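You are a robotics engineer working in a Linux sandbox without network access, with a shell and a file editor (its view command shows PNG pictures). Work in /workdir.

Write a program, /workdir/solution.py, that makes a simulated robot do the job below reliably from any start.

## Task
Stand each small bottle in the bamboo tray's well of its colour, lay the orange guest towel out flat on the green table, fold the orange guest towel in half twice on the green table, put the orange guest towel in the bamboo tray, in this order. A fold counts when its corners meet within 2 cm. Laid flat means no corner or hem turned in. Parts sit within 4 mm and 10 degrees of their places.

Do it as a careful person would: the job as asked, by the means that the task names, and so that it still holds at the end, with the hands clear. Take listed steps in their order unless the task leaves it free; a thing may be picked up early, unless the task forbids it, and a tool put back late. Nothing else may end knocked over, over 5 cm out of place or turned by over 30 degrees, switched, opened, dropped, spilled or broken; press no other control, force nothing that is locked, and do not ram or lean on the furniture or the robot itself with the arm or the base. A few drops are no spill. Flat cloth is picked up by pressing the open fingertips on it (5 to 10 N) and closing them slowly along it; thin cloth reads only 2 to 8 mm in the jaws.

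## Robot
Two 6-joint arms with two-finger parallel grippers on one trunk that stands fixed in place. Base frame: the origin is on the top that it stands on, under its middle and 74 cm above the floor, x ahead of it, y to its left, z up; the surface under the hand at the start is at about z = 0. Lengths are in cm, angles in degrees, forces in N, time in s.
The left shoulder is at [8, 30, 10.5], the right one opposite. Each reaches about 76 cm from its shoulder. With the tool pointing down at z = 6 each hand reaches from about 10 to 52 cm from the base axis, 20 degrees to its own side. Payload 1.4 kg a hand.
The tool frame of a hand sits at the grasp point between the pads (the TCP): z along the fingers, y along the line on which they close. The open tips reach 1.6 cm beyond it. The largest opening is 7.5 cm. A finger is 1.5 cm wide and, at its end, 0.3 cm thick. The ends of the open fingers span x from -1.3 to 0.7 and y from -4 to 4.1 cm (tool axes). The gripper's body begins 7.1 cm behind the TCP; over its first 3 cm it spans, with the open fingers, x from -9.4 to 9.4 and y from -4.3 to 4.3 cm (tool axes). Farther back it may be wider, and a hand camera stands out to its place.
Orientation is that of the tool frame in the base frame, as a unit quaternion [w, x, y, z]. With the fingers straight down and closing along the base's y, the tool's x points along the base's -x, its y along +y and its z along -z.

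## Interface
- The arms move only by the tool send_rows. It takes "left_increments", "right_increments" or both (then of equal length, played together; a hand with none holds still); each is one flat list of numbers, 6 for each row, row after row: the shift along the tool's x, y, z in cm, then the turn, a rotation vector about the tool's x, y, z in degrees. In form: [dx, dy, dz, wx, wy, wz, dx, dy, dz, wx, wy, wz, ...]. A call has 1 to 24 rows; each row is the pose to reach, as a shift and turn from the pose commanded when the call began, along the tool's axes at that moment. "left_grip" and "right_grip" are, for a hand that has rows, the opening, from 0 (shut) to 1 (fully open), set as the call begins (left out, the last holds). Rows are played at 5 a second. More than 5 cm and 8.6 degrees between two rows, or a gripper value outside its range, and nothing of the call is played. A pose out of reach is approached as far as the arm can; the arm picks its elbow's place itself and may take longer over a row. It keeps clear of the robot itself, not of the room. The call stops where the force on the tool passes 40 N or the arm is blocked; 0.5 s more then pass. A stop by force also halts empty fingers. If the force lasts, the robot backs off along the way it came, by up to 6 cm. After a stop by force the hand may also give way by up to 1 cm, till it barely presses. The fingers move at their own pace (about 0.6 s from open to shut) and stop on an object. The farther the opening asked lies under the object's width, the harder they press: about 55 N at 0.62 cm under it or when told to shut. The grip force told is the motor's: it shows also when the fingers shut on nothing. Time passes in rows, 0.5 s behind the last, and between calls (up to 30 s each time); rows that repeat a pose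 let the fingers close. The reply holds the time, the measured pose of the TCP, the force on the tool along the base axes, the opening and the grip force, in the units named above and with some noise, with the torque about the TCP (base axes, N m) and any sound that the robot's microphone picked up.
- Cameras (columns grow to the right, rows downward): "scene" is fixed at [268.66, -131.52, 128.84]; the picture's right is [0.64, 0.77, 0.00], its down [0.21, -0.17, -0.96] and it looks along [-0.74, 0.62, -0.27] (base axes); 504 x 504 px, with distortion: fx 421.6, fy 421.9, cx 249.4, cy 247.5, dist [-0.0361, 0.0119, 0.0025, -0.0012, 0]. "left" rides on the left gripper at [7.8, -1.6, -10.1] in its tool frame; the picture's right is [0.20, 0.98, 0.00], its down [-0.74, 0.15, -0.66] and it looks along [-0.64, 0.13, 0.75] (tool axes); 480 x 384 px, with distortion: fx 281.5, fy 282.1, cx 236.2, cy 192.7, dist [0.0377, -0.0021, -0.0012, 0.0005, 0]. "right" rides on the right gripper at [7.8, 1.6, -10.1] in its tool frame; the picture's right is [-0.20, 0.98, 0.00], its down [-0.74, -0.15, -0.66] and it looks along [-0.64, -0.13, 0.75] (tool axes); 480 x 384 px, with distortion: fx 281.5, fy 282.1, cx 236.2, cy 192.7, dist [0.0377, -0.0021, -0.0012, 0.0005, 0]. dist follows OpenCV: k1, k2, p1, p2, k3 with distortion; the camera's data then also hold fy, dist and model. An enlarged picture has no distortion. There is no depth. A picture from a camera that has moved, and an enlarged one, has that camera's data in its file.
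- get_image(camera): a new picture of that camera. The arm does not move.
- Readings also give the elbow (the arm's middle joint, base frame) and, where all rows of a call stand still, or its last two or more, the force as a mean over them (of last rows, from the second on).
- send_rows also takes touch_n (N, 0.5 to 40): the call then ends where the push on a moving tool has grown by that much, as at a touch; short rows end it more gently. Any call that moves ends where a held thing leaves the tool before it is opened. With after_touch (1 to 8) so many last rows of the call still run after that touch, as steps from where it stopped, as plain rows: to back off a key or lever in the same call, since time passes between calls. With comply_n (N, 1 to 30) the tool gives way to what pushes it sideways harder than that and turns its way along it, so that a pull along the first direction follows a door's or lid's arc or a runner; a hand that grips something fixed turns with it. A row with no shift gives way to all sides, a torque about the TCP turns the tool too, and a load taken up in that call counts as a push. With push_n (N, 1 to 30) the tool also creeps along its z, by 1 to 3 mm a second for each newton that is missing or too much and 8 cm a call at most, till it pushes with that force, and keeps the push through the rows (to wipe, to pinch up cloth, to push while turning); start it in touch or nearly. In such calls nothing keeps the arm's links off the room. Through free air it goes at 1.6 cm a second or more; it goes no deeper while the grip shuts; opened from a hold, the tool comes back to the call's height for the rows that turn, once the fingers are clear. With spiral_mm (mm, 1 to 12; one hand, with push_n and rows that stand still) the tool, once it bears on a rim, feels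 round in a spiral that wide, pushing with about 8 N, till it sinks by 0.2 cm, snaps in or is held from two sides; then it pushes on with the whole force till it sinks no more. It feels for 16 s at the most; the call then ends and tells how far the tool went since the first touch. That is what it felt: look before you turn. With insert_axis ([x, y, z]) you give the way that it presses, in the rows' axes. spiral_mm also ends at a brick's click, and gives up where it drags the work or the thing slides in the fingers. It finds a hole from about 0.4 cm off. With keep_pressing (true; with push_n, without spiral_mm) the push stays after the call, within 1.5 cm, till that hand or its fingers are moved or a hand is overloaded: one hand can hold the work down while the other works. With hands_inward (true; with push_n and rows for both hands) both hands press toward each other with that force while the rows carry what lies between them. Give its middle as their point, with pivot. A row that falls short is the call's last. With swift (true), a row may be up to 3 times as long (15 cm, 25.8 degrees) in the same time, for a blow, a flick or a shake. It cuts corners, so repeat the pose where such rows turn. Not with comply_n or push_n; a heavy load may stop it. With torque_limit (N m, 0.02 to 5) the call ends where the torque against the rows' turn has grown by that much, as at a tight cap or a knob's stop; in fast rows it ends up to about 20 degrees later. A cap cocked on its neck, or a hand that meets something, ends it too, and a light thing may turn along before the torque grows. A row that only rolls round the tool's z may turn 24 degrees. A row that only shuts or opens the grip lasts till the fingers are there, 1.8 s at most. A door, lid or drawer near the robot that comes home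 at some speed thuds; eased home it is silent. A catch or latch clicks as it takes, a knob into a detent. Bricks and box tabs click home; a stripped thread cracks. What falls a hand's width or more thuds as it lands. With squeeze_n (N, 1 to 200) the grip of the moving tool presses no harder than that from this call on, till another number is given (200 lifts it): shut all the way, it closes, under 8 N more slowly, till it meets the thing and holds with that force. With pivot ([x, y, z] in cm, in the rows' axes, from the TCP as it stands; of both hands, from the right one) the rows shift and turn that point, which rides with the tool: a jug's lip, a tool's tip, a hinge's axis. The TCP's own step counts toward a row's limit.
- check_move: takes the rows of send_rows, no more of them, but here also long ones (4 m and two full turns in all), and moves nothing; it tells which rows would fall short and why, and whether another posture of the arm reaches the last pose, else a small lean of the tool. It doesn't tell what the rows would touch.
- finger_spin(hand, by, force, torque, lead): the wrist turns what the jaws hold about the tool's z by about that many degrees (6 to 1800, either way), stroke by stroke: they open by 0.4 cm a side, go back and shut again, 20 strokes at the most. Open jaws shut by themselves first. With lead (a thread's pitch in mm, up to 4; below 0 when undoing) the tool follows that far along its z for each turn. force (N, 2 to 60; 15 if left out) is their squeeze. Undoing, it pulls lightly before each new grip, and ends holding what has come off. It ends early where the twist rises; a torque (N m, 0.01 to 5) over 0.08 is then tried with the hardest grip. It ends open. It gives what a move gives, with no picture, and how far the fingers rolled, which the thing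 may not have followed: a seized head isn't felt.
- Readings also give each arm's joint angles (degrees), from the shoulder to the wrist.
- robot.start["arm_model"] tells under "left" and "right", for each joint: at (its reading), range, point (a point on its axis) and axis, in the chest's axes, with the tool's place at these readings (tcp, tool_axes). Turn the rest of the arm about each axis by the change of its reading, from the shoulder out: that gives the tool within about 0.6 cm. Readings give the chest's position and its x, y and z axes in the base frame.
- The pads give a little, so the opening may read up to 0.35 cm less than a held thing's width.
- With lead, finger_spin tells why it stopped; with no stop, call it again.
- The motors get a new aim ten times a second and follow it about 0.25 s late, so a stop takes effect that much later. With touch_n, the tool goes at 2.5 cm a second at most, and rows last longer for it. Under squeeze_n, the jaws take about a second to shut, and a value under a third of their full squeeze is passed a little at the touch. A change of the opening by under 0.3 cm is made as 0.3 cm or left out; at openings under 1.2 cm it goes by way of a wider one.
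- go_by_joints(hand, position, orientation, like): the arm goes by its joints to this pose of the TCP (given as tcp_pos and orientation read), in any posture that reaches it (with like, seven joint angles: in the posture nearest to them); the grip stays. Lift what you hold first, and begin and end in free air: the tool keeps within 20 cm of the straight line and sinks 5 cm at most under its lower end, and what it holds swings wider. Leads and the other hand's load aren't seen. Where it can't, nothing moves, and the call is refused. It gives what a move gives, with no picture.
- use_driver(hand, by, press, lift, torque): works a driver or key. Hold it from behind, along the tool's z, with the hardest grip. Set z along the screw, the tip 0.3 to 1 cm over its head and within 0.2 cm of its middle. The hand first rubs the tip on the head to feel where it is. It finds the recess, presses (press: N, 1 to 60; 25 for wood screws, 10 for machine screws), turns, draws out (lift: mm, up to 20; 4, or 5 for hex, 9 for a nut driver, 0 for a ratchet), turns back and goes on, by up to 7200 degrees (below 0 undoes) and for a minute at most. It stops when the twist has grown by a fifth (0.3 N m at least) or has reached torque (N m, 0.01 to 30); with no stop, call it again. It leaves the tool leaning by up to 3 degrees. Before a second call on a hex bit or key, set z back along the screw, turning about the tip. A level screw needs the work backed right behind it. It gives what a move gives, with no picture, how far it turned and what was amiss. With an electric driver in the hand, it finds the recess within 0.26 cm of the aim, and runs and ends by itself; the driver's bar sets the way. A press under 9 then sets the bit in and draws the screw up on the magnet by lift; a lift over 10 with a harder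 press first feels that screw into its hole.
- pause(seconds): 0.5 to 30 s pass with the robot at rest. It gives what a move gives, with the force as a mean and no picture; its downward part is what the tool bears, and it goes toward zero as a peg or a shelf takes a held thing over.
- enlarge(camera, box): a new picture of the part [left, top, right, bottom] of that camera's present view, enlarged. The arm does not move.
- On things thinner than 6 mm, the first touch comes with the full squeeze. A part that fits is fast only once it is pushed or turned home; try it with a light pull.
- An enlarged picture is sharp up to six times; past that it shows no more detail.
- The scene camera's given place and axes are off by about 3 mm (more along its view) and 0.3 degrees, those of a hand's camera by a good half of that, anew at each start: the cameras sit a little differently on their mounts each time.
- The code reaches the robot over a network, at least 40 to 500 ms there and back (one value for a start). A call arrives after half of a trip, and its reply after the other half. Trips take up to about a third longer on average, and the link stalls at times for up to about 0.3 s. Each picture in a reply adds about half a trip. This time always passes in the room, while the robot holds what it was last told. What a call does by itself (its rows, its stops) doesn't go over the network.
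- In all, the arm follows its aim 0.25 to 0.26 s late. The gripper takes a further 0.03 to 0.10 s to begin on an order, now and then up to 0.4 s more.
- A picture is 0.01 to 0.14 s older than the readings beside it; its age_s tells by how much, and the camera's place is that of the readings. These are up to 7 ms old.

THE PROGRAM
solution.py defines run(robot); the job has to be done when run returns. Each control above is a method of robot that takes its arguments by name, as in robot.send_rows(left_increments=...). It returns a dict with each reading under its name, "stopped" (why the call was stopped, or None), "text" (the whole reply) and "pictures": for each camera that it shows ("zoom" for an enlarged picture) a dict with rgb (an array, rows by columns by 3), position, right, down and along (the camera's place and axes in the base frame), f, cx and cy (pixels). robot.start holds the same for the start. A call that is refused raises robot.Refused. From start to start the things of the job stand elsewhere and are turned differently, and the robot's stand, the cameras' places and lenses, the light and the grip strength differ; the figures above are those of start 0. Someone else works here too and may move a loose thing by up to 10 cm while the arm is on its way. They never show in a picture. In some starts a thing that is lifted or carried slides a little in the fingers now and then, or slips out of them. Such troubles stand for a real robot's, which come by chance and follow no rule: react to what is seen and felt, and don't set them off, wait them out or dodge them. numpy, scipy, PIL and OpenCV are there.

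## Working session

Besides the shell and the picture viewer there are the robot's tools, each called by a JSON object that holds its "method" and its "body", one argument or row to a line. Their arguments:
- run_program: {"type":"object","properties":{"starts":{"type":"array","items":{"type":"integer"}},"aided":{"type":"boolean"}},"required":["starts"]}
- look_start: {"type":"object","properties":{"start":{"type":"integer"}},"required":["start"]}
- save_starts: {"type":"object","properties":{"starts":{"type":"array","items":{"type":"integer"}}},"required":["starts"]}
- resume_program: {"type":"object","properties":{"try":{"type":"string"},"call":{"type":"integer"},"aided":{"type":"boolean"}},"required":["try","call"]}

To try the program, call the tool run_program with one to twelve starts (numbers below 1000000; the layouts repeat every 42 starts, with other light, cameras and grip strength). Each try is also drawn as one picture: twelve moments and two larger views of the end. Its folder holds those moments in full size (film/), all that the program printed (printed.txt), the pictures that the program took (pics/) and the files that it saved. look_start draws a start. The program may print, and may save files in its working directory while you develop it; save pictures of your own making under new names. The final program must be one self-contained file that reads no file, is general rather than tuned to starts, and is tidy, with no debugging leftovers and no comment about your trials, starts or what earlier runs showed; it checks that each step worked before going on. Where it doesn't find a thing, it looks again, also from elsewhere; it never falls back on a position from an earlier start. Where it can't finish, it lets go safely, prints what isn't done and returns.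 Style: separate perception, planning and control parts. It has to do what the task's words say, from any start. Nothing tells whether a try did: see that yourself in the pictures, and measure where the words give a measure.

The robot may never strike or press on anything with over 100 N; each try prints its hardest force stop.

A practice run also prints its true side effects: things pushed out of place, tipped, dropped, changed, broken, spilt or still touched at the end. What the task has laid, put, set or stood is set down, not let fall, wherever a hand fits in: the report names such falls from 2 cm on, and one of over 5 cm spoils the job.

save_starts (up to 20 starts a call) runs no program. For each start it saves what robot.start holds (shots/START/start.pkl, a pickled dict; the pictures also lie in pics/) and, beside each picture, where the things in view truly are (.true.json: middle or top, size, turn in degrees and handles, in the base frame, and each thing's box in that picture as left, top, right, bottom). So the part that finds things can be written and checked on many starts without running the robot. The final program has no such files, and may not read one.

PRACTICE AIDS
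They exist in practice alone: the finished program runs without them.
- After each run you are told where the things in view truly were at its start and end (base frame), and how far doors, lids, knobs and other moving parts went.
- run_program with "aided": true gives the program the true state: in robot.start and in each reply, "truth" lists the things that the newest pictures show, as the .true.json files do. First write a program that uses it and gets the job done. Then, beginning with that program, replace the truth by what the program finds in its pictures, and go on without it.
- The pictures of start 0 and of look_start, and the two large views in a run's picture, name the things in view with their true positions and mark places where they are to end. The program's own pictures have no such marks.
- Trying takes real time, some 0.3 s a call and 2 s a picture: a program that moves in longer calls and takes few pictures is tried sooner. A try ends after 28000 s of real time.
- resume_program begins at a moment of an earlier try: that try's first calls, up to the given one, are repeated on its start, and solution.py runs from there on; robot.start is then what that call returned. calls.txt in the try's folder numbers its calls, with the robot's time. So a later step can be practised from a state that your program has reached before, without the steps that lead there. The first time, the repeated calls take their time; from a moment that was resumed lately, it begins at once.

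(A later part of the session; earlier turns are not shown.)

```bash
cd /workdir && cat src/10_geometry.py
```

```text
"""Stands the bottles in their wells, spreads the towel, folds it twice and puts it in the tray.

Lengths are in cm, angles in degrees, forces in N. The parts are: geometry, perception,
planning, control and the job itself.
"""
import contextlib
import itertools
from dataclasses import dataclass
from typing import Callable

import cv2
import numpy as np
from scipy import ndimage
from scipy.interpolate import BPoly
from scipy.linalg import block_diag
from scipy.optimize import least_squares
from scipy.sparse import csr_matrix
from scipy.sparse.csgraph import dijkstra
from scipy.spatial.transform import Rotation

HANDS = ("left", "right")
SIDE = {"left": 1, "right": -1}
OTHER = {"left": "right", "right": "left"}
UP = np.array([0.0, 0.0, 1.0])

BOTTLE_RADIUS, BOTTLE_HEIGHT, CAP_RADIUS = 1.4, 7.8, 1.1
LABEL_FOOT, LABEL_TOP = 2.6, 4.45
GREY_TRAY_FLOOR = 0.4
TRAY_LENGTH, TRAY_WIDTH, TRAY_TOP, TRAY_FLOOR = 33.6, 21.0, 2.6, 0.6
WELL_RADIUS, RING_RADIUS, WELL_PITCH, WELL_ROW_OFFSET = 1.52, 2.0, 4.1, 14.0
BED_OFFSET = 2.7
TOWEL_WIDTH, TOWEL_LENGTH, TOWEL_THICKNESS = 27.6, 43.5, 0.6


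class Setback(Exception):
    """A step did not work out; the caller may look again and retry."""


# ======================================================================================
# Geometry: rotations, the arms' kinematics and clearances
# ======================================================================================

FINGERS_DOWN = np.diag([-1.0, 1.0, -1.0])
JOINT_LOW = np.array([-148.0, -88.0, 35.0, -88.0, -88.0, -118.0])
JOINT_HIGH = np.array([148.0, 118.0, 175.0, 88.0, 88.0, 118.0])
HOME = np.array([0.0, 24.9, 72.7, 82.3, 0.0, 0.0])
JOINT_SOFTNESS = np.array([0.0, 0.07, 0.06, 0.2, 0.3, 0.0])
ERROR_SPREAD = np.array([0.7, 0.6, 0.6, 3, 2, 4] + [0.12] * 3 + [0.2] * 3 + [0.2] * 3 + [0.4])
SHOULDER_OFFSET, UPPER_ARM, WRIST_DROP = 2.0, 26.4, 7.4
FOREARM = np.array([24.5, 0.0, 6.0])
WRIST_TO_TCP = np.array([-4.4, 0.0, -16.62])
TIP_REACH, FULL_OPENING = 1.6, 7.5


def turn(axis, degrees):
    """Rotation matrices about the x, y or z axis (0, 1, 2) for any array of angles."""
    angle = np.radians(degrees)
    i, j = (axis + 1) % 3, (axis + 2) % 3
    matrix = np.zeros(np.shape(angle) + (3, 3))
    matrix[..., axis, axis] = 1
    matrix[..., i, i] = matrix[..., j, j] = np.cos(angle)
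    matrix[..., j, i] = np.sin(angle)
    matrix[..., i, j] = -np.sin(angle)
    return matrix


def to_rotvec(matrix):
    return Rotation.from_matrix(matrix).as_rotvec(degrees=True)


def from_rotvec(degrees):
    return Rotation.from_rotvec(np.reshape(degrees, (-1, 3)), degrees=True).as_matrix().reshape(np.shape(degrees) + (3,))


def norm(vectors):
    return np.linalg.norm(vectors, axis=-1)


def unit(vectors):
    return vectors / np.maximum(norm(vectors), 1e-9)[..., None]


def heading(vector):
    return np.degrees(np.arctan2(vector[..., 1], vector[..., 0]))


def direction(degrees):
    return np.stack([np.cos(np.radians(degrees)), np.sin(np.radians(degrees))], -1)


def across(vector):
    """The plane vector turned a quarter turn to the left."""
    return np.stack([-vector[..., 1], vector[..., 0]], -1)


def wrap(degrees):
    return (degrees + 180) % 360 - 180


def at_height(points, z):
    points = np.asarray(points, float)[..., :2]
    return np.concatenate([points, np.broadcast_to(z, points.shape[:-1])[..., None]], -1)


def resampled(path, count):
    marks = np.linspace(0, len(path) - 1, count)
    return np.column_stack([np.interp(marks, np.arange(len(path)), values) for values in np.transpose(path)])


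def evenly_spaced(line, count):
    lengths = np.concatenate([[0], np.cumsum(norm(np.diff(line, axis=0)) + 1e-9)])
    return np.column_stack([np.interp(np.linspace(0, lengths[-1], count), lengths, values) for values in line.T])


def tool_axes(yaw, lean=0.0):
    """Tool orientation with level jaws; the camera looks, and the fingers lean, toward yaw."""
    return turn(2, yaw) @ turn(1, -np.asarray(lean, float)) @ FINGERS_DOWN


def tool_reading(readings, hand):
    w, x, y, z = readings[hand + "_orientation"]
    return np.array(readings[hand + "_tcp_pos"], float), Rotation.from_quat([x, y, z, w]).as_matrix()


def picture_axes(picture):
    left, _, right = np.linalg.svd(np.column_stack([picture["right"], picture["down"], picture["along"]]))
    return left @ right


@dataclass
class Site:
    """A place on the table with a heading."""
    centre: np.ndarray
    yaw: float

    def point(self, ahead, left, z=0.0):
        along = direction(self.yaw)
        return at_height(self.centre + np.multiply.outer(ahead, along) + np.multiply.outer(left, across(along)), z)

    def local(self, points):
        along = direction(self.yaw)
        return (points[..., :2] - self.centre) @ np.column_stack([along, across(along)])


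@dataclass
class Block:
    """An upright obstacle on the table, given by its height and the level distance from it."""
    height: float
    side_distance: Callable

    def distance(self, points):
        beside, above = self.side_distance(points), points[..., 2] - self.height
        return np.hypot(np.maximum(beside, 0), np.maximum(above, 0)) + np.minimum(np.maximum(beside, above), 0)

    def without(self, other, margin):
        """This block, less what lies within a margin of another."""
        return Block(self.height, lambda points: np.maximum(self.side_distance(points), margin - other.side_distance(points)))


@dataclass
class Bottle:
    """The middle of a bottle's foot and its axis: in the base frame, or in that of the hand that holds it."""
    foot: np.ndarray
    axis: np.ndarray

    def point(self, height):
        return self.foot + np.multiply.outer(height, self.axis)

    @property
    def cap(self):
        return self.point(BOTTLE_HEIGHT)

    @property
    def stands(self):
        return self.axis[2] > 0.95

    def block(self):
        spine = self.point(np.linspace(0, BOTTLE_HEIGHT, 1 if self.stands else 7))[:, :2]
        height = self.cap[2] if self.stands else max(self.foot[2], self.cap[2]) + BOTTLE_RADIUS
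        return Block(height, lambda points: norm(points[..., None, :2] - spine).min(axis=-1) - BOTTLE_RADIUS)


def bottle_under(cap):
    return Bottle(cap - BOTTLE_HEIGHT * UP, UP)


MAST = np.array([[0, 0, 1, 7.0]] + [[-0.16 * z, 0, z, 4.0] for z in range(6, 60, 5)] + [[-9, 0, 63, 7.0]])


def sphere_gap(first, second):
    """Least gap between two sets of spheres (x, y, z, radius), for each leading index."""
    first, second = first[..., :, None, :], second[..., None, :, :]
    return (norm(first[..., :3] - second[..., :3]) - first[..., 3] - second[..., 3]).min(axis=(-2, -1))


class Arm:
    """One arm's kinematics. Joints: swing, shoulder, elbow, wrist pitch, wrist lean, roll.

    The true angles differ from the motors' readings by offsets and by a sag under gravity, which
    the readings make up for in the home posture only, and the camera sits a little off its
    stated place. The calibration estimates these errors.
    """

    def __init__(self, hand, start):
        self.hand = hand
        self.side = SIDE[hand]
        self.base = np.array([6.0, 30.0 * self.side, 10.5])
        self.set_errors(np.zeros(len(ERROR_SPREAD)))
        place, axes = tool_reading(start, hand)
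        picture = start["pictures"][hand]
        self.camera_place = (picture["position"] - place) @ axes
        self.camera_axes = axes.T @ picture_axes(picture)

    def set_errors(self, errors):
        """Takes the errors in units of ERROR_SPREAD."""
        self.errors = errors
        self.offsets, shift, self.mount_shift, self.mount_turn, sag = np.split(errors * ERROR_SPREAD, [6, 9, 12, 15])
        self.softness = JOINT_SOFTNESS * (1 + sag)
        self.shift = shift + self.read_pose(HOME)[0] - self.read_pose(HOME + self.deflection(HOME))[0]

    def deflection(self, joints):
        """True angles less readings."""
        upper, fore, hand = np.moveaxis(np.radians(np.cumsum(joints[..., 1:4], -1) - [0, 90, 180]), -1, 0)
        wrist = -1.5 * np.sin(hand)
        elbow = wrist + 5.3 * np.cos(fore) + 1.5 * np.sin(fore)
        lean = -0.7 * np.sin(np.radians(joints[..., 4])) * np.cos(hand)
        torques = np.stack([0 * hand, elbow + 8.8 * np.sin(upper), elbow, wrist, lean, 0 * hand], -1)
        return self.offsets + self.softness * torques

    def true_links(self, joints):
        return [(place + self.shift, axes) for place, axes in self.links(joints + self.deflection(joints))]

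    def links(self, angles):
        """Places and orientations along the arm, from the shoulder to the TCP."""
        angles = np.asarray(angles, float)
        swing = turn(2, angles[..., 0])
        upper = swing @ turn(1, angles[..., 1])
        fore = upper @ turn(1, angles[..., 2] - 90)
        wrist = fore @ turn(1, angles[..., 3] - 90)
        hand = wrist @ turn(0, angles[..., 4]) @ turn(2, angles[..., 5])
        shoulder = self.base + SHOULDER_OFFSET * swing[..., 0]
        elbow = shoulder + UPPER_ARM * upper[..., 2]
        pitch = elbow + fore @ FOREARM
        centre = pitch - WRIST_DROP * wrist[..., 2]
        return [(shoulder, upper), (elbow, fore), (centre, wrist), (centre + hand @ WRIST_TO_TCP, hand @ FINGERS_DOWN)]

    def read_pose(self, joints):
        """The TCP's pose as the robot reckons it."""
        return self.links(joints)[-1]

    def pose(self, joints):
        """The TCP's true pose at these joint readings."""
        return self.true_links(joints)[-1]

    def camera(self, joints):
        place, axes = self.pose(joints)
        return (place + axes @ (self.camera_place + self.mount_shift),
                axes @ from_rotvec(self.mount_turn) @ self.camera_axes)

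    def picture_joints(self, picture):
        axes = picture_axes(picture) @ self.camera_axes.T
        return self.read_joints(picture["position"] - axes @ self.camera_place, axes)

    def read_joints(self, place, axes):
        """Inverse of read_pose; out of reach, the elbow comes out beyond its range."""
        hand = axes @ FINGERS_DOWN
        centre = place - hand @ WRIST_TO_TCP - self.base
        swing = heading(centre)
        local = turn(2, -swing) @ hand
        pitch = np.arctan2(local[..., 0, 2], local[..., 2, 2])
        lean = -np.arcsin(np.clip(local[..., 1, 2], -1, 1))
        roll = np.arctan2(local[..., 1, 0], local[..., 1, 1])
        out = norm(centre[..., :2]) - SHOULDER_OFFSET + WRIST_DROP * np.sin(pitch)
        up = centre[..., 2] + WRIST_DROP * np.cos(pitch)
        fore = norm(FOREARM)
        cosine = (out ** 2 + up ** 2 - UPPER_ARM ** 2 - fore ** 2) / (2 * UPPER_ARM * fore)
        bend = np.arccos(np.clip(cosine, -1, 1))
        shoulder = np.arctan2(out, up) - np.arctan2(fore * np.sin(bend), UPPER_ARM + fore * np.cos(bend))
        elbow = bend + np.arctan2(FOREARM[2], FOREARM[0]) - np.maximum(cosine - 1, 0)
        rest = np.stack([shoulder, elbow, pitch + np.pi - shoulder - elbow, lean, roll], -1)
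        return np.concatenate([swing[..., None], np.degrees(rest)], -1)

    def solve(self, place, axes):
        """Joint readings at which the TCP truly has this pose."""
        angles = self.read_joints(place - self.shift, axes)
        return angles - self.deflection(angles - self.offsets)

    def reach(self, place, axes):
        """Like solve, but the fingers lean away from the shoulder as far as the joints need."""
        place = np.asarray(place, float)
        outward = turn(2, heading(place - self.base))
        leans = turn(1, -np.arange(0.0, 120.0)).reshape((-1,) + (1,) * (place.ndim - 1) + (3, 3))
        joints = self.solve(place, outward @ leans @ np.swapaxes(outward, -1, -2) @ axes)
        least = np.minimum(self.joint_margin(joints), 2).argmax(axis=0)
        return np.take_along_axis(joints, least[None, ..., None], 0)[0]

    @staticmethod
    def joint_margin(joints):
        return np.minimum(joints - JOINT_LOW, JOINT_HIGH - joints).min(axis=-1)

    def spheres(self, joints, opening=FULL_OPENING, load=()):
        """Spheres covering the arm's links, its wrist and its hand with a load (tool frame)."""
        shoulder, elbow, wrist, tool = self.true_links(joints)
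        jaw = opening / 2
        fingers = [[x, sign * (jaw + y), z, radius] for sign in (-1, 1) for x, y, z, radius in (
            (-0.2, 0.1, 1.0, 0.6), (-0.6, 0.4, -0.8, 1.0), (-1.4, 0.7, -3.2, 1.8),
            (-4.6, 0.3, -4.6, 1.6), (-8.0, 0.0, -5.4, 1.5))]
        body = [[-4.4, 0, -9.0, 4.8], [-4.4, 0, -13.0, 3.3], [3.0, -self.side, -11.0, 1.0], [*self.camera_place, 2.2]]

        def carried(frame, local):
            local = np.array(local, float)
            centres = frame[0][..., None, :] + local[:, :3] @ np.swapaxes(frame[1], -1, -2)
            return at_radius(centres, local[:, 3])

        post = carried(shoulder, [[0, 0, z, radius] for z, radius in ((0, 4.9), (5, 3.5), (10, 3.5), (15, 3.5), (20, 4.2), (28.5, 7.6))])
        foot = np.array([[0, 0, 4.0, 5.4], [0, 6.5, 1, 5.9], [0, -6.5, 1, 5.9]]) + [*self.base[:2], 0, 0]
        foot = np.broadcast_to(foot, post.shape[:-2] + foot.shape)
        fore = carried(elbow, [[x, 0, 5.6, radius] for x, radius in ((0, 3.5), (6, 5.2), (12, 3.6), (18.5, 3.6), (24.3, 4.6))])
        motors = carried(wrist, [[0, 0, 2.5, 3.8], [6.5, 0, 0, 3.7]])
        return np.concatenate([foot, post, fore], -2), motors, carried(tool, fingers + body + list(load))

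    def all_spheres(self, joints, opening=FULL_OPENING):
        return np.concatenate(self.spheres(joints, opening), -2)

    def clearance(self, joints, blocks=(), neighbour=None, opening=FULL_OPENING, load=(), floor=0.0):
        """Least gap to the arm itself, the mast, the other arm's spheres, blocks and a floor."""
        links, motors, hand = self.spheres(joints, opening, load)
        front = np.concatenate([motors, hand], -2)
        moving = np.concatenate([links[..., 5:, :], front], -2)
        gaps = [sphere_gap(hand, links), sphere_gap(motors, links[..., :9, :]), sphere_gap(moving, MAST),
                (front[..., 2] - front[..., 3]).min(-1) - floor,
                ((self.links(joints)[2][0] - self.base)[..., :2] * direction(joints[..., 0])).sum(-1) - 4]
        if neighbour is not None:
            gaps.append(sphere_gap(moving, neighbour) - 1.0)
        gaps += [(block.distance(front) - front[..., 3]).min(-1) for block in blocks]
        return np.min(gaps, axis=0)


def at_radius(centres, radii):
    return np.concatenate([centres, np.broadcast_to(radii, centres.shape[:-1])[..., None]], -1)
```

```bash
cd /workdir && cat src/20_perception.py src/22_map.py src/24_outline.py
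```

```text
# ======================================================================================
# Perception: pictures, bottles, wells and the calibration from them
# ======================================================================================

LOG_CHANNELS = np.array([[1 / 3, -0.5, 1.0], [1 / 3, 1.0, 0.0], [1 / 3, -0.5, -1.0]], np.float32)
TABLE_SHADE = np.array([-0.5, 0.185, 0.075])
COLOURS = {"yellow": (33, 68, 0.56), "green": (92, 150, 0.46), "blue": (200, 245, 0.38),
           "purple": (255, 305, 0.36), "pink": (310, 360, 0.18)}
SHADES = {**COLOURS, "table": (66, 150, 0.12, 0.4, 0.3), "towel": (4, 31, 0.45), "bamboo": (31, 52, 0.3),
          "label": (-1, 70, -1, 0.25, 0.55), "ground": (60, 170, 0.1, 0.7, 0.12)}
PICTURE_SIZE = np.array([480, 384])


def to_hsv(image):
    return cv2.cvtColor(image, cv2.COLOR_RGB2HSV).transpose(2, 0, 1)


def shade_mask(hsv, hue_low, hue_high, least_saturation, most_saturation=1.1, least_value=0.15):
    hue, saturation, value = hsv
    return ((hue > hue_low) & (hue < hue_high) & (saturation > least_saturation)
            & (saturation < most_saturation) & (value > least_value))


class Camera:
    """A hand's camera; it keeps the white balance that it finds from the table's colour."""

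    def __init__(self, arm, picture):
        self.arm = arm
        self.lens = np.array([[picture["f"], 0, picture["cx"]], [0, picture["fy"], picture["cy"]], [0, 0, 1.0]])
        self.distortion = np.array(picture["dist"], float)
        self.table = TABLE_SHADE

    def balanced(self, rgb):
        """The picture with its brightness, warmth and strength of colour set by the table's."""
        logs = np.log((rgb.astype(np.float32) + 3) / 258) @ LOG_CHANNELS
        light, green, warm = np.moveaxis(cv2.blur(logs, (5, 5)), -1, 0)
        table = (light > -1.2) & (green > 0.075) & (green < 0.33) & (np.abs(warm - TABLE_SHADE[2]) < 0.27)
        if table.mean() > 0.04:
            self.table = np.median(logs[table], axis=0)
        strength = np.clip(TABLE_SHADE[1] / self.table[1], 0.75, 1.8)
        logs = (logs - self.table) * [1, strength, strength] + TABLE_SHADE
        return np.exp(logs @ np.linalg.inv(LOG_CHANNELS)).astype(np.float32)

    def project(self, pose, points):
        local = (np.asarray(points, float) - pose[0]) @ pose[1]
        x, y = np.moveaxis(local[..., :2] / np.maximum(local[..., 2:], 1e-3), -1, 0)
        k1, k2, p1, p2, k3 = self.distortion
        square = np.minimum(x * x + y * y, 2.0)
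        radial = 1 + square * (k1 + square * (k2 + square * k3))
        bent = np.stack([x * radial + 2 * p1 * x * y + p2 * (square + 2 * x * x),
                         y * radial + 2 * p2 * x * y + p1 * (square + 2 * y * y)], -1)
        bent[(local[..., 2] < 1) | (square >= 2.0)] = 9.0
        return bent * np.diag(self.lens)[:2] + self.lens[:2, 2]


class View:
    """One picture; its pose follows the arm's calibration as that improves. `lit` leaves out the black fingers."""

    def __init__(self, camera, picture):
        self.camera = camera
        self.joints = camera.arm.picture_joints(picture)
        self.image = camera.balanced(picture["rgb"])
        self.hsv = to_hsv(cv2.GaussianBlur(self.image, (0, 0), 0.7))
        self.lit = 1 - cv2.dilate(opened(self.hsv[2] < np.where(self.hsv[1] < 0.35, 0.46, 0.3), 4).astype(np.float32), round_kernel(3))

    @property
    def pose(self):
        return self.camera.arm.camera(self.joints)

    def mask(self, shade):
        mask = shade_mask(self.hsv, *SHADES[shade])
        if shade in ("yellow", "bamboo"):
            mask &= (self.hsv[0] + 45 * self.hsv[1] > 74) == (shade == "yellow")
        return mask * (self.lit if shade in ("towel", "ground", "bamboo") else np.float32(1))

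    def project(self, points):
        return self.camera.project(self.pose, points)

    def on_plane(self, pixels, z):
        place, axes = self.pose
        flat = cv2.undistortPoints(np.array(pixels, float).reshape(-1, 1, 2), self.camera.lens, self.camera.distortion)
        rays = np.column_stack([flat[:, 0], np.ones(len(flat))]) @ axes.T
        points = place + rays * (z - place[2]) / np.minimum(rays[:, 2:], -1e-3)
        return points.reshape(np.shape(pixels)[:-1] + (3,))

    def sample(self, layer, points):
        """The layer's values where these points appear; zero outside the picture."""
        pixels = self.project(points).astype(np.float32)
        rows = pixels.reshape(len(pixels), -1, 2)
        return cv2.remap(layer, rows[..., 0], rows[..., 1], cv2.INTER_LINEAR).reshape(pixels.shape[:-1] + layer.shape[2:])

    def patches(self, shade, z, least_pixels=12):
        """Where the patches of a shade lie on a level plane, within the arms' reach."""
        joined = cv2.dilate(self.mask(shade).astype(np.uint8), np.ones((5, 5), np.uint8))
        count, labels, _, centres = cv2.connectedComponentsWithStats(joined)
        sizes = np.bincount(labels.ravel(), self.mask(shade).ravel(), count)
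        places = [self.on_plane(centres[i], z) for i in np.argsort(-sizes)[:4] if sizes[i] >= least_pixels]
        return [place for place in places if 0 < place[0] < 70 and abs(place[1]) < 75]


def plane_grid(centre, reach, step, z):
    ticks = np.arange(-reach, reach + step / 2, step)
    return at_height(np.stack(np.meshgrid(centre[0] + ticks, centre[1] + ticks, indexing="ij"), -1), z)


def disc_kernel(inner, outer, step):
    ticks = np.arange(-round(outer / step), round(outer / step) + 1) * step
    radii = np.hypot(*np.meshgrid(ticks, ticks))
    kernel = ((radii >= inner) & (radii <= outer)).astype(np.float32)
    return kernel / kernel.sum()


def fit_circle(view, centre, radius, usable=None, rays=48):
    """Moves a level circle onto the edge near it; gives its centre and the share of it that fits."""
    spokes = at_height(direction(np.arange(rays) * 360 / rays), 0)
    model = np.column_stack([spokes[:, :2], np.ones(rays)])
    growth, index = 0.0, np.arange(rays)
    for reach in (0.3, 0.24, 0.22):
        ticks = np.linspace(-reach, reach, 25)
        profile = view.sample(view.image, centre + spokes[:, None] * (radius + growth + ticks)[:, None])
        slope = norm(ndimage.gaussian_filter1d(profile, 1.5, axis=1, order=1))
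        peak = slope[:, 1:-1].argmax(axis=1) + 1
        before, top, after = (slope[index, peak + k] for k in (-1, 0, 1))
        between = np.clip(0.5 * (before - after) / np.minimum(before - 2 * top + after, -1e-9), -1, 1)
        misses = ticks[peak] + between * (ticks[1] - ticks[0])
        valid = (top >= before) & (top >= after) & (profile.max(axis=2).min(axis=1) > 0.02)
        if usable is not None:
            valid &= usable(centre, spokes)
        change = np.zeros(3)
        for tolerance in (reach, 0.12, 0.06, 0.05):
            weights = valid * np.minimum(top / (np.median(top) + 1e-9), 1) / (1 + ((misses - model @ change) / tolerance) ** 2)
            change = np.linalg.solve(model.T @ (model * weights[:, None]) + np.diag([0.01, 0.01, 2.0]),
                                     model.T @ (weights * misses) - [0, 0, 2.0 * growth])
        centre, growth = centre + [change[0], change[1], 0], growth + change[2]
    return centre, np.mean(valid & (np.abs(misses - model @ change) < 0.07))


def find_cap(view, colour, z, near=None, reach=6.0):
    """The centre of the cap of a standing bottle, whose top is at this height, or None."""
    mask = view.mask(colour)
    brightness = mask * view.hsv[2]
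    spokes = at_height(direction(np.arange(0, 360, 15)), 0)
    found = []
    for centre in view.patches(colour, z, 40) if near is None else [near]:
        grid = plane_grid(centre, reach, 0.1, z)
        places = grid[cv2.filter2D(view.sample(mask, grid), -1, disc_kernel(0, 0.9, 0.1)) > 0.93][:30000]
        if len(places):
            inner, outer = (view.sample(brightness, places[:, None] + spokes * (CAP_RADIUS + by)) for by in (-0.17, 0.17))
            away = spokes[:, :2] @ ((places - view.pose[0])[:, :2] / (view.pose[0][2] - z)).T
            clear_behind = 1 - (view.sample(mask, places[:, None] + spokes * 1.5) * np.clip(away.T * 4 - 0.8, 0, 1)).mean(axis=1) * 4
            scores = np.clip((inner - outer) / inner.mean(axis=1)[:, None] / 0.15, -1, 1).mean(axis=1) + clear_behind + inner.mean(axis=1)
            found.append((scores.max(), places[scores.argmax()]))
    if not found:
        return None
    centre, share = fit_circle(view, max(found, key=lambda entry: entry[0])[1], CAP_RADIUS)
    rim = view.sample(view.hsv[2], centre + spokes * (CAP_RADIUS + 0.4))
    return centre if share > 0.6 and rim.min() > 0 else None


def find_well(view, colour, near=None, reach=4.0, least_share=0.7):
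    """The centre of the mouth of the well with a ring of this colour, or None."""
    mask = view.mask(colour)
    found = []
    for centre in view.patches(colour, TRAY_TOP) if near is None else [near]:
        grid = plane_grid(centre, reach + RING_RADIUS, 0.1, TRAY_TOP)
        seen = view.sample(mask, grid)
        scores = (cv2.filter2D(seen, -1, disc_kernel(WELL_RADIUS + 0.1, RING_RADIUS - 0.1, 0.1), borderType=0)
                  - cv2.filter2D(seen, -1, disc_kernel(0, WELL_RADIUS - 0.2, 0.1), borderType=0))
        found.append((scores.max(), grid.reshape(-1, 3)[scores.argmax()]))
    score, centre = max(found, key=lambda entry: entry[0], default=(0, None))
    if score < 0.35:
        return None

    def open_rim(centre, spokes):
        return ((view.sample(mask, centre + spokes * (WELL_RADIUS + 0.25)) > 0.2)
                & (view.sample(mask, centre + spokes * (WELL_RADIUS - 0.3)) < 0.5))

    centre, share = fit_circle(view, centre, WELL_RADIUS, open_rim)
    return centre if share > least_share else None


def cap_height(view, colour, held):
    """How far up a held bottle's axis its cap ends, by the rim that faces away from the camera; None if that doesn't show."""
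    arm = view.camera.arm
    away = -unit(arm.camera_place - held.axis * (arm.camera_place @ held.axis))
    spokes = direction(np.arange(-50, 51, 10)) @ [away, np.cross(held.axis, away)]
    heights = BOTTLE_HEIGHT + np.arange(-3, 1, 0.04)
    place, axes = arm.pose(view.joints)
    inner, outer = (view.sample(view.mask(colour), place + (held.point(heights)[:, None] + radius * spokes) @ axes.T).mean(axis=1)
                    for radius in (CAP_RADIUS - 0.25, CAP_RADIUS + 0.25))
    scores = inner - outer
    return np.median(heights[scores > scores.max() - 0.1]) if scores.max() > 0.5 else None


def triangulate(origins, targets):
    """The point nearest to the lines of sight, and its distance from each."""
    rays = unit(targets - origins)
    squash = np.eye(3) - rays[:, :, None] * rays[:, None]
    point = np.linalg.lstsq(squash.sum(axis=0), np.einsum("nij,nj->i", squash, origins), rcond=None)[0]
    return point, norm(np.einsum("nij,nj->ni", squash, point - origins))


def find_standing_bottle(views, colour, near):
    """The bottle near a place, if several views agree on a cap at the height of one that stands."""
    cap, reach = at_height(near, BOTTLE_HEIGHT + GREY_TRAY_FLOOR), 10.0
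    for _ in range(2):
        seen = [(view.pose[0], find_cap(view, colour, cap[2], cap, reach)) for view in views]
        seen = np.array([pair for pair in seen if pair[1] is not None])
        if len(seen) < 2:
            return None
        cap, misses = triangulate(seen[:, 0], seen[:, 1])
        while misses.max() > 0.35 and len(seen) > 2:
            seen = np.delete(seen, misses.argmax(), axis=0)
            cap, misses = triangulate(seen[:, 0], seen[:, 1])
        levels = np.array([0.0, GREY_TRAY_FLOOR, TRAY_FLOOR, TRAY_TOP]) + BOTTLE_HEIGHT
        level = levels[np.abs(levels - cap[2]).argmin()]
        if misses.max() > 0.35 or abs(level - cap[2]) > 1.0:
            return None
        cap, reach = at_height(cap, level), 2.5
    return bottle_under(cap)


def find_lying_bottle(views, colour, near):
    """The bottle near a place, matched by its coloured head and its label as they look from above."""
    step, height = 0.2, BOTTLE_RADIUS + 0.5
    grid = plane_grid(near, 12, step, height)
    heads, labels = (np.mean([view.sample(view.mask(shade), grid) for view in views], axis=0) for shade in (colour, "label"))
    offsets = plane_grid((0, 0), 5, step, 0)[..., :2]
    found = []
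    for yaw in range(0, 360, 4):
        length, side = offsets @ direction(yaw) + BOTTLE_HEIGHT / 2, np.abs(offsets @ across(direction(yaw)))
        within = side < np.where(length > 6.2, CAP_RADIUS, BOTTLE_RADIUS)
        foot, label, head = (within & (length > low) & (length < high)
                             for low, high in itertools.pairwise((0, LABEL_FOOT, LABEL_TOP, BOTTLE_HEIGHT)))
        kernel = np.where(head, 1.0, np.where(foot, 0.2, -0.5)) / head.sum()
        scores = cv2.filter2D(heads, -1, kernel, borderType=0) + cv2.filter2D(labels, -1, 0.4 * label / label.sum(), borderType=0)
        axis = at_height(direction(yaw), 0)
        found.append((scores.max(), Bottle(grid.reshape(-1, 3)[scores.argmax()] - axis * BOTTLE_HEIGHT / 2, axis)))
    score, bottle = max(found, key=lambda entry: entry[0])
    return bottle if score > 0.55 else None


@dataclass
class Sighting:
    view: View
    name: tuple
    pixel: np.ndarray
    height: float

    def place(self):
        return self.view.on_plane(self.pixel, self.height)


def sight_landmarks(view):
    """The wells and the caps of the bottles in the grey tray that this view shows."""
    places = {}
    for colour in COLOURS:
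        places["well", colour] = find_well(view, colour)
        places["cap", colour] = find_cap(view, colour, GREY_TRAY_FLOOR + BOTTLE_HEIGHT)
    return [Sighting(view, name, view.project(place), place[2]) for name, place in places.items() if place is not None]


def agreed_places(sightings):
    """For each landmark, the place that lies nearest to all its sightings."""
    places = {}
    for name in {sighting.name for sighting in sightings}:
        seen = np.array([sighting.place() for sighting in sightings if sighting.name == name])
        places[name] = seen[np.minimum(norm(seen[:, None] - seen), 8).sum(axis=1).argmin()]
    return places


def calibrate(arms, sightings):
    """Fits joint offsets, camera mounts and landmarks; gives the landmarks and each miss in pixels."""
    guess = agreed_places(sightings)
    names = sorted(guess)
    which = np.array([names.index(sighting.name) for sighting in sightings])
    heights = np.array([guess[name][2] for name in names])
    unknowns = len(ERROR_SPREAD) * len(arms)
    groups = []
    for arm in arms:
        own = [i for i, sighting in enumerate(sightings) if sighting.view.camera.arm is arm]
        if own:
            groups.append((sightings[own[0]].view.camera, own, np.array([sightings[i].view.joints for i in own])))
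    pixels = np.array([sighting.pixel for sighting in sightings])

    def landmarks(values):
        return at_height(values[unknowns:].reshape(-1, 2), heights)

    def misses(values):
        for arm, errors in zip(arms, values[:unknowns].reshape(len(arms), -1)):
            arm.set_errors(errors)
        shown = np.zeros_like(pixels)
        for camera, own, joints in groups:
            place, axes = camera.arm.camera(joints)
            shown[own] = camera.project((place[:, None], axes), landmarks(values)[which[own], None])[:, 0]
        return shown - pixels

    values = np.concatenate([arm.errors for arm in arms] + [guess[name][:2] for name in names])
    for tolerance in (40.0, 15.0, 5.0, 2.0, 1.2, 1.2):
        weights = 0.8 / max(tolerance / 4, 1) / np.sqrt(1 + (norm(misses(values)) / tolerance) ** 2)
        values = least_squares(lambda tried: np.concatenate([(misses(tried) * weights[:, None]).ravel(),
                                                             tried[:unknowns]]), values, max_nfev=8).x
    return dict(zip(names, landmarks(values))), norm(misses(values))


MAP_STEP, MAP_ORIGIN = 0.5, np.array([-6.0, -84.0])
MAP_CELLS = at_height(MAP_ORIGIN + np.moveaxis(np.indices((150, 345)), 0, -1) * MAP_STEP, 0)


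def round_kernel(radius):
    return cv2.getStructuringElement(cv2.MORPH_ELLIPSE, (2 * radius + 1, 2 * radius + 1))


def closed(mask, radius):
    return cv2.morphologyEx(mask.astype(np.uint8), cv2.MORPH_CLOSE, round_kernel(radius)) > 0


def opened(mask, radius):
    return cv2.morphologyEx(mask.astype(np.uint8), cv2.MORPH_OPEN, round_kernel(radius)) > 0


def largest_part(mask):
    labels, count = ndimage.label(mask)
    return labels == 1 + np.bincount(labels.ravel())[1:].argmax() if count else mask


def distance_from(mask, step=MAP_STEP):
    """A function that gives the level distance of points from the marked cells; negative inside."""
    field = np.full(mask.shape, 99.0)
    if mask.any():
        field = (ndimage.distance_transform_edt(~mask) - ndimage.distance_transform_edt(mask) + mask - 0.5) * step

    def lookup(points):
        cells = (np.asarray(points)[..., :2] - MAP_ORIGIN) / step
        return ndimage.map_coordinates(field, cells.reshape(-1, 2).T, order=1, mode="nearest").reshape(cells.shape[:-1])

    return lookup


class TableMap:
    """The table from above: what is bare, what the towel covers and where other things stand."""

    def __init__(self, views):
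        bare, seen = np.zeros((2,) + MAP_CELLS.shape[:2], bool)
        towel, bamboo = np.zeros((2,) + bare.shape)
        for view in views:
            rays = view.pose[0] - MAP_CELLS
            steep = rays[..., 2] / norm(rays) > 0.45
            bare |= steep & (view.sample(view.mask("table"), MAP_CELLS) > 0.9)
            seen |= steep & (view.sample(view.lit, MAP_CELLS) > 0.9)
            towel += steep * view.sample(view.mask("towel"), MAP_CELLS)
            bamboo += steep * view.sample(view.mask("bamboo"), MAP_CELLS)
        self.towel = largest_part(opened((towel > 0.5 + bamboo) & ~bare, 2))
        free = closed(opened(closed(bare | self.towel, 2), 4), 2)
        top = np.zeros(free.shape, np.uint8)
        cv2.fillConvexPoly(top, cv2.convexHull(cv2.findNonZero(free.astype(np.uint8))), 1)
        self.room = distance_from(~free)
        self.inside = distance_from(top == 0)
        self.clutter = Block(TRAY_TOP, distance_from(opened((top > 0) & ~free, 2)))
        self.heap = Block(7.0, distance_from(self.towel))
        self.unseen = MAP_CELLS[(top > 0) & ~free & ~seen]


class Tray:
    """The bamboo tray, placed by its row of wells; `along` points from the wells to the bed."""

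    def __init__(self, wells, views):
        self.wells = dict(wells)
        places = np.array(list(wells.values()))[:, :2]
        middle = places.mean(axis=0)
        sides = np.outer([1, -1], across(np.linalg.svd(places - middle)[2][0]))
        probes = at_height(middle + sides[:, None] * np.arange(5, 25)[:, None], TRAY_FLOOR)
        self.along = sides[sum(view.sample(view.mask("bamboo"), probes).sum(axis=1) for view in views).argmax()]
        self.centre = middle + WELL_ROW_OFFSET * self.along
        self.bed = self.centre + BED_OFFSET * self.along
        self.block = Block(TRAY_TOP, self.side_distance)

    def local(self, points):
        return (points[..., :2] - self.centre) @ np.column_stack([self.along, across(self.along)])

    def side_distance(self, points):
        beyond = np.abs(self.local(points)) - [TRAY_LENGTH / 2, TRAY_WIDTH / 2]
        return norm(np.maximum(beyond, 0)) + np.minimum(beyond.max(axis=-1), 0)


def looks_bare(view, spot):
    points = plane_grid(spot, 2.5, 0.5, 0)
    return view.sample(view.mask("towel") + view.mask("bamboo") / 5, points).mean() < 0.08


def fit_plane_move(pairs):
    """The turn and shift on which most (before, after) pairs of points agree, as a function, or None."""
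    def fitted(before, after):
        before, after = before @ [1, 1j], after @ [1, 1j]
        twist = np.exp(1j * np.angle(np.sum((after - after.mean()) * np.conj(before - before.mean()))))

        def move(points):
            moved = (points[..., :2] @ [1, 1j] - before.mean()) * twist + after.mean()
            return np.stack([moved.real, moved.imag], -1)

        return move

    votes = [norm(fitted(*np.stack(two, 1))(pairs[:, 0]) - pairs[:, 1]) < 0.5
             for two in itertools.combinations(pairs, 2) if norm(two[0][0] - two[1][0]) > 6]
    agreed = pairs[max(votes, key=np.sum, default=np.zeros(len(pairs), bool))]
    return fitted(agreed[:, 0], agreed[:, 1]) if len(agreed) > 3 else None


FINE_STEP = 0.2
FINE_CELLS = MAP_ORIGIN + np.moveaxis(np.indices((375, 841)), 0, -1) * FINE_STEP


@dataclass
class Corner:
    """A corner of the outline: its edges' directions, how far they run straight, and how unlike the cloth's own it is."""
    tip: np.ndarray
    edges: np.ndarray
    runs: np.ndarray
    doubt: float


@dataclass
class Sheet(Site):
    """A rectangle of cloth: its size along and across its heading, and its corners by (end, side), each 1 or -1."""
    size: np.ndarray
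    corners: dict
    raggedness: float

    def measures(self, length, width, tolerance):
        """Is it a neat rectangle of this size?"""
        tips = np.array([corner.tip for corner in self.corners.values()]).reshape(2, 2, 2)
        errors = np.concatenate([norm(tips[0] - tips[1]) - length, norm(tips[:, 0] - tips[:, 1]) - width])
        return np.abs(errors).max() < tolerance and self.raggedness < tolerance


def ideal_sheet(centre, yaw, size):
    frame, axes = Site(centre, yaw), direction(yaw + np.array([0, 90]))
    corners = {key: Corner(frame.point(*np.multiply(key, size) / 2)[:2], -np.array(key)[:, None] * axes, np.array(size), 0.0)
               for key in itertools.product((1, -1), repeat=2)}
    return Sheet(centre, yaw, np.array(size), corners, 0.0)


def fit_line(points):
    """A point on the line, its direction from the first point to the last, and the points' scatter."""
    middle = points.mean(axis=0)
    _, spreads, axes = np.linalg.svd(points - middle, full_matrices=False)
    return middle, axes[0] * np.sign(axes[0] @ (points[-1] - points[0])), spreads[1] / np.sqrt(len(points))


def straight_run(points):
    """How far a line of points stays near its chord."""
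    offsets = points - points[0]
    for end in range(len(points) - 1, 0, -2):
        if np.abs(offsets[:end] @ across(unit(offsets[end]))).max() < 0.5 + end * FINE_STEP / 40:
            return norm(offsets[end])
    return 0.0


class Outline:
    """The towel's shape from above: what some view shows as cloth and none as the table or the tray."""

    def __init__(self, views, table, layers=1):
        self.views, self.layers = views, layers
        levels = [at_height(FINE_CELLS, TOWEL_THICKNESS * (layer - 0.5)) for layer in {1, min(layers, 2)}]
        cloth = np.max([view.sample(view.mask("towel"), levels[0]) for view in views], axis=0) > 0.5
        ground = np.max([view.sample(view.mask("ground") + view.mask("bamboo"), cells) for view in views for cells in levels], axis=0) > 0.5
        self.mask = ndimage.binary_fill_holes(largest_part(opened(cloth & ~ground & (table.inside(FINE_CELLS) > -3), 1)))
        self.area = self.mask.sum() * FINE_STEP ** 2
        if self.area < 40:
            raise Setback("the towel is not to be seen")
        self.outside = distance_from(self.mask, FINE_STEP)
        self.from_ground = distance_from(ground, FINE_STEP)
        border = max(cv2.findContours(self.mask.astype(np.uint8), cv2.RETR_EXTERNAL, cv2.CHAIN_APPROX_NONE)[0], key=len)
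        border = ndimage.gaussian_filter1d(MAP_ORIGIN + border[:, 0, ::-1] * FINE_STEP, 1.0, axis=0, mode="wrap")
        self.border = evenly_spaced(border, int(norm(np.diff(border, axis=0)).sum() / FINE_STEP))
        self.hidden = self.border[self.from_ground(self.border) > 1.0]
        self.corners = sorted(self.find_corners(), key=lambda corner: corner.doubt)

    def find_corners(self, span=15):
        before, after = np.roll(self.border, span, axis=0), np.roll(self.border, -span, axis=0)
        pointedness = (unit(before - self.border) * unit(after - self.border)).sum(axis=1)
        peaks = pointedness == ndimage.maximum_filter1d(pointedness, span + 2, mode="wrap")
        for index in np.flatnonzero(peaks & (pointedness > -0.72) & (self.outside((before + after) / 2) < 0)):
            sides = [self.border[(index + sign * np.arange(260)) % len(self.border)] for sign in (-1, 1)]
            middles, edges, scatters = map(np.array, zip(*(fit_line(side[4:22]) for side in sides)))
            apex = middles[0] + edges[0] * np.linalg.lstsq(edges.T, middles[1] - middles[0], rcond=None)[0][0]
            bluntness = norm(apex - self.border[index])
            unseen = np.mean([self.from_ground(side[:22]) > 0.7 for side in sides])
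            doubt = abs(np.degrees(np.arcsin(edges[0] @ edges[1]))) / 12 + max(bluntness - 0.3, 0) / 0.3 + scatters.sum() / 0.15 + 4 * unseen
            yield Corner(apex if bluntness < 0.7 else self.border[index], edges, np.array([straight_run(side) for side in sides]), doubt)

    def sheet(self, yaw):
        """The rectangle that fits the outline, headed within 45 degrees of a yaw."""
        centre, _, tilt = cv2.minAreaRect(self.border.astype(np.float32))
        frame = Site(np.array(centre), yaw + wrap(4 * (tilt - yaw)) / 4)
        corners = {}
        for key in itertools.product((1, -1), repeat=2):
            furthest = self.border[(frame.local(self.border) @ key).argmax()]
            edges = -np.array(key)[:, None] * direction(frame.yaw + np.array([0, 90]))
            corners[key] = min(self.corners + [Corner(furthest, edges, np.zeros(2), 9.0)],
                               key=lambda corner: 5 * norm(corner.tip - furthest) + corner.doubt)
        tips = np.array([corner.tip for corner in corners.values()])
        along, sideways = np.transpose(list(corners)) @ tips / 2
        polygon = tips[[0, 1, 3, 2]].astype(np.float32)
        raggedness = max(abs(cv2.pointPolygonTest(polygon, point, True)) for point in self.border[::3].tolist())
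        return Sheet(tips.mean(axis=0), heading(along - across(sideways)), norm(np.array([along, sideways])), corners, raggedness)

    def border_near(self, point):
        distances = norm(self.border - point[:2])
        return self.border[distances < distances.min() + 4.0][::2]

    def shift_to(self, later, point, guess, reach):
        """How far the border round a point has moved in a later outline."""
        shifts = plane_grid(guess, reach, FINE_STEP / 2, 0).reshape(-1, 3)[:, :2]
        moved = shifts[:, None] + self.border_near(point)
        misfits = np.minimum(np.abs(later.outside(moved)) + np.maximum(later.from_ground(moved) - 0.8, 0), 1).mean(axis=1)
        best = (misfits + 0.15 * norm(shifts - guess) / reach).argmin()
        if not misfits[best] < 0.55:
            raise Setback("the towel is not where it was")
        return shifts[best]
```

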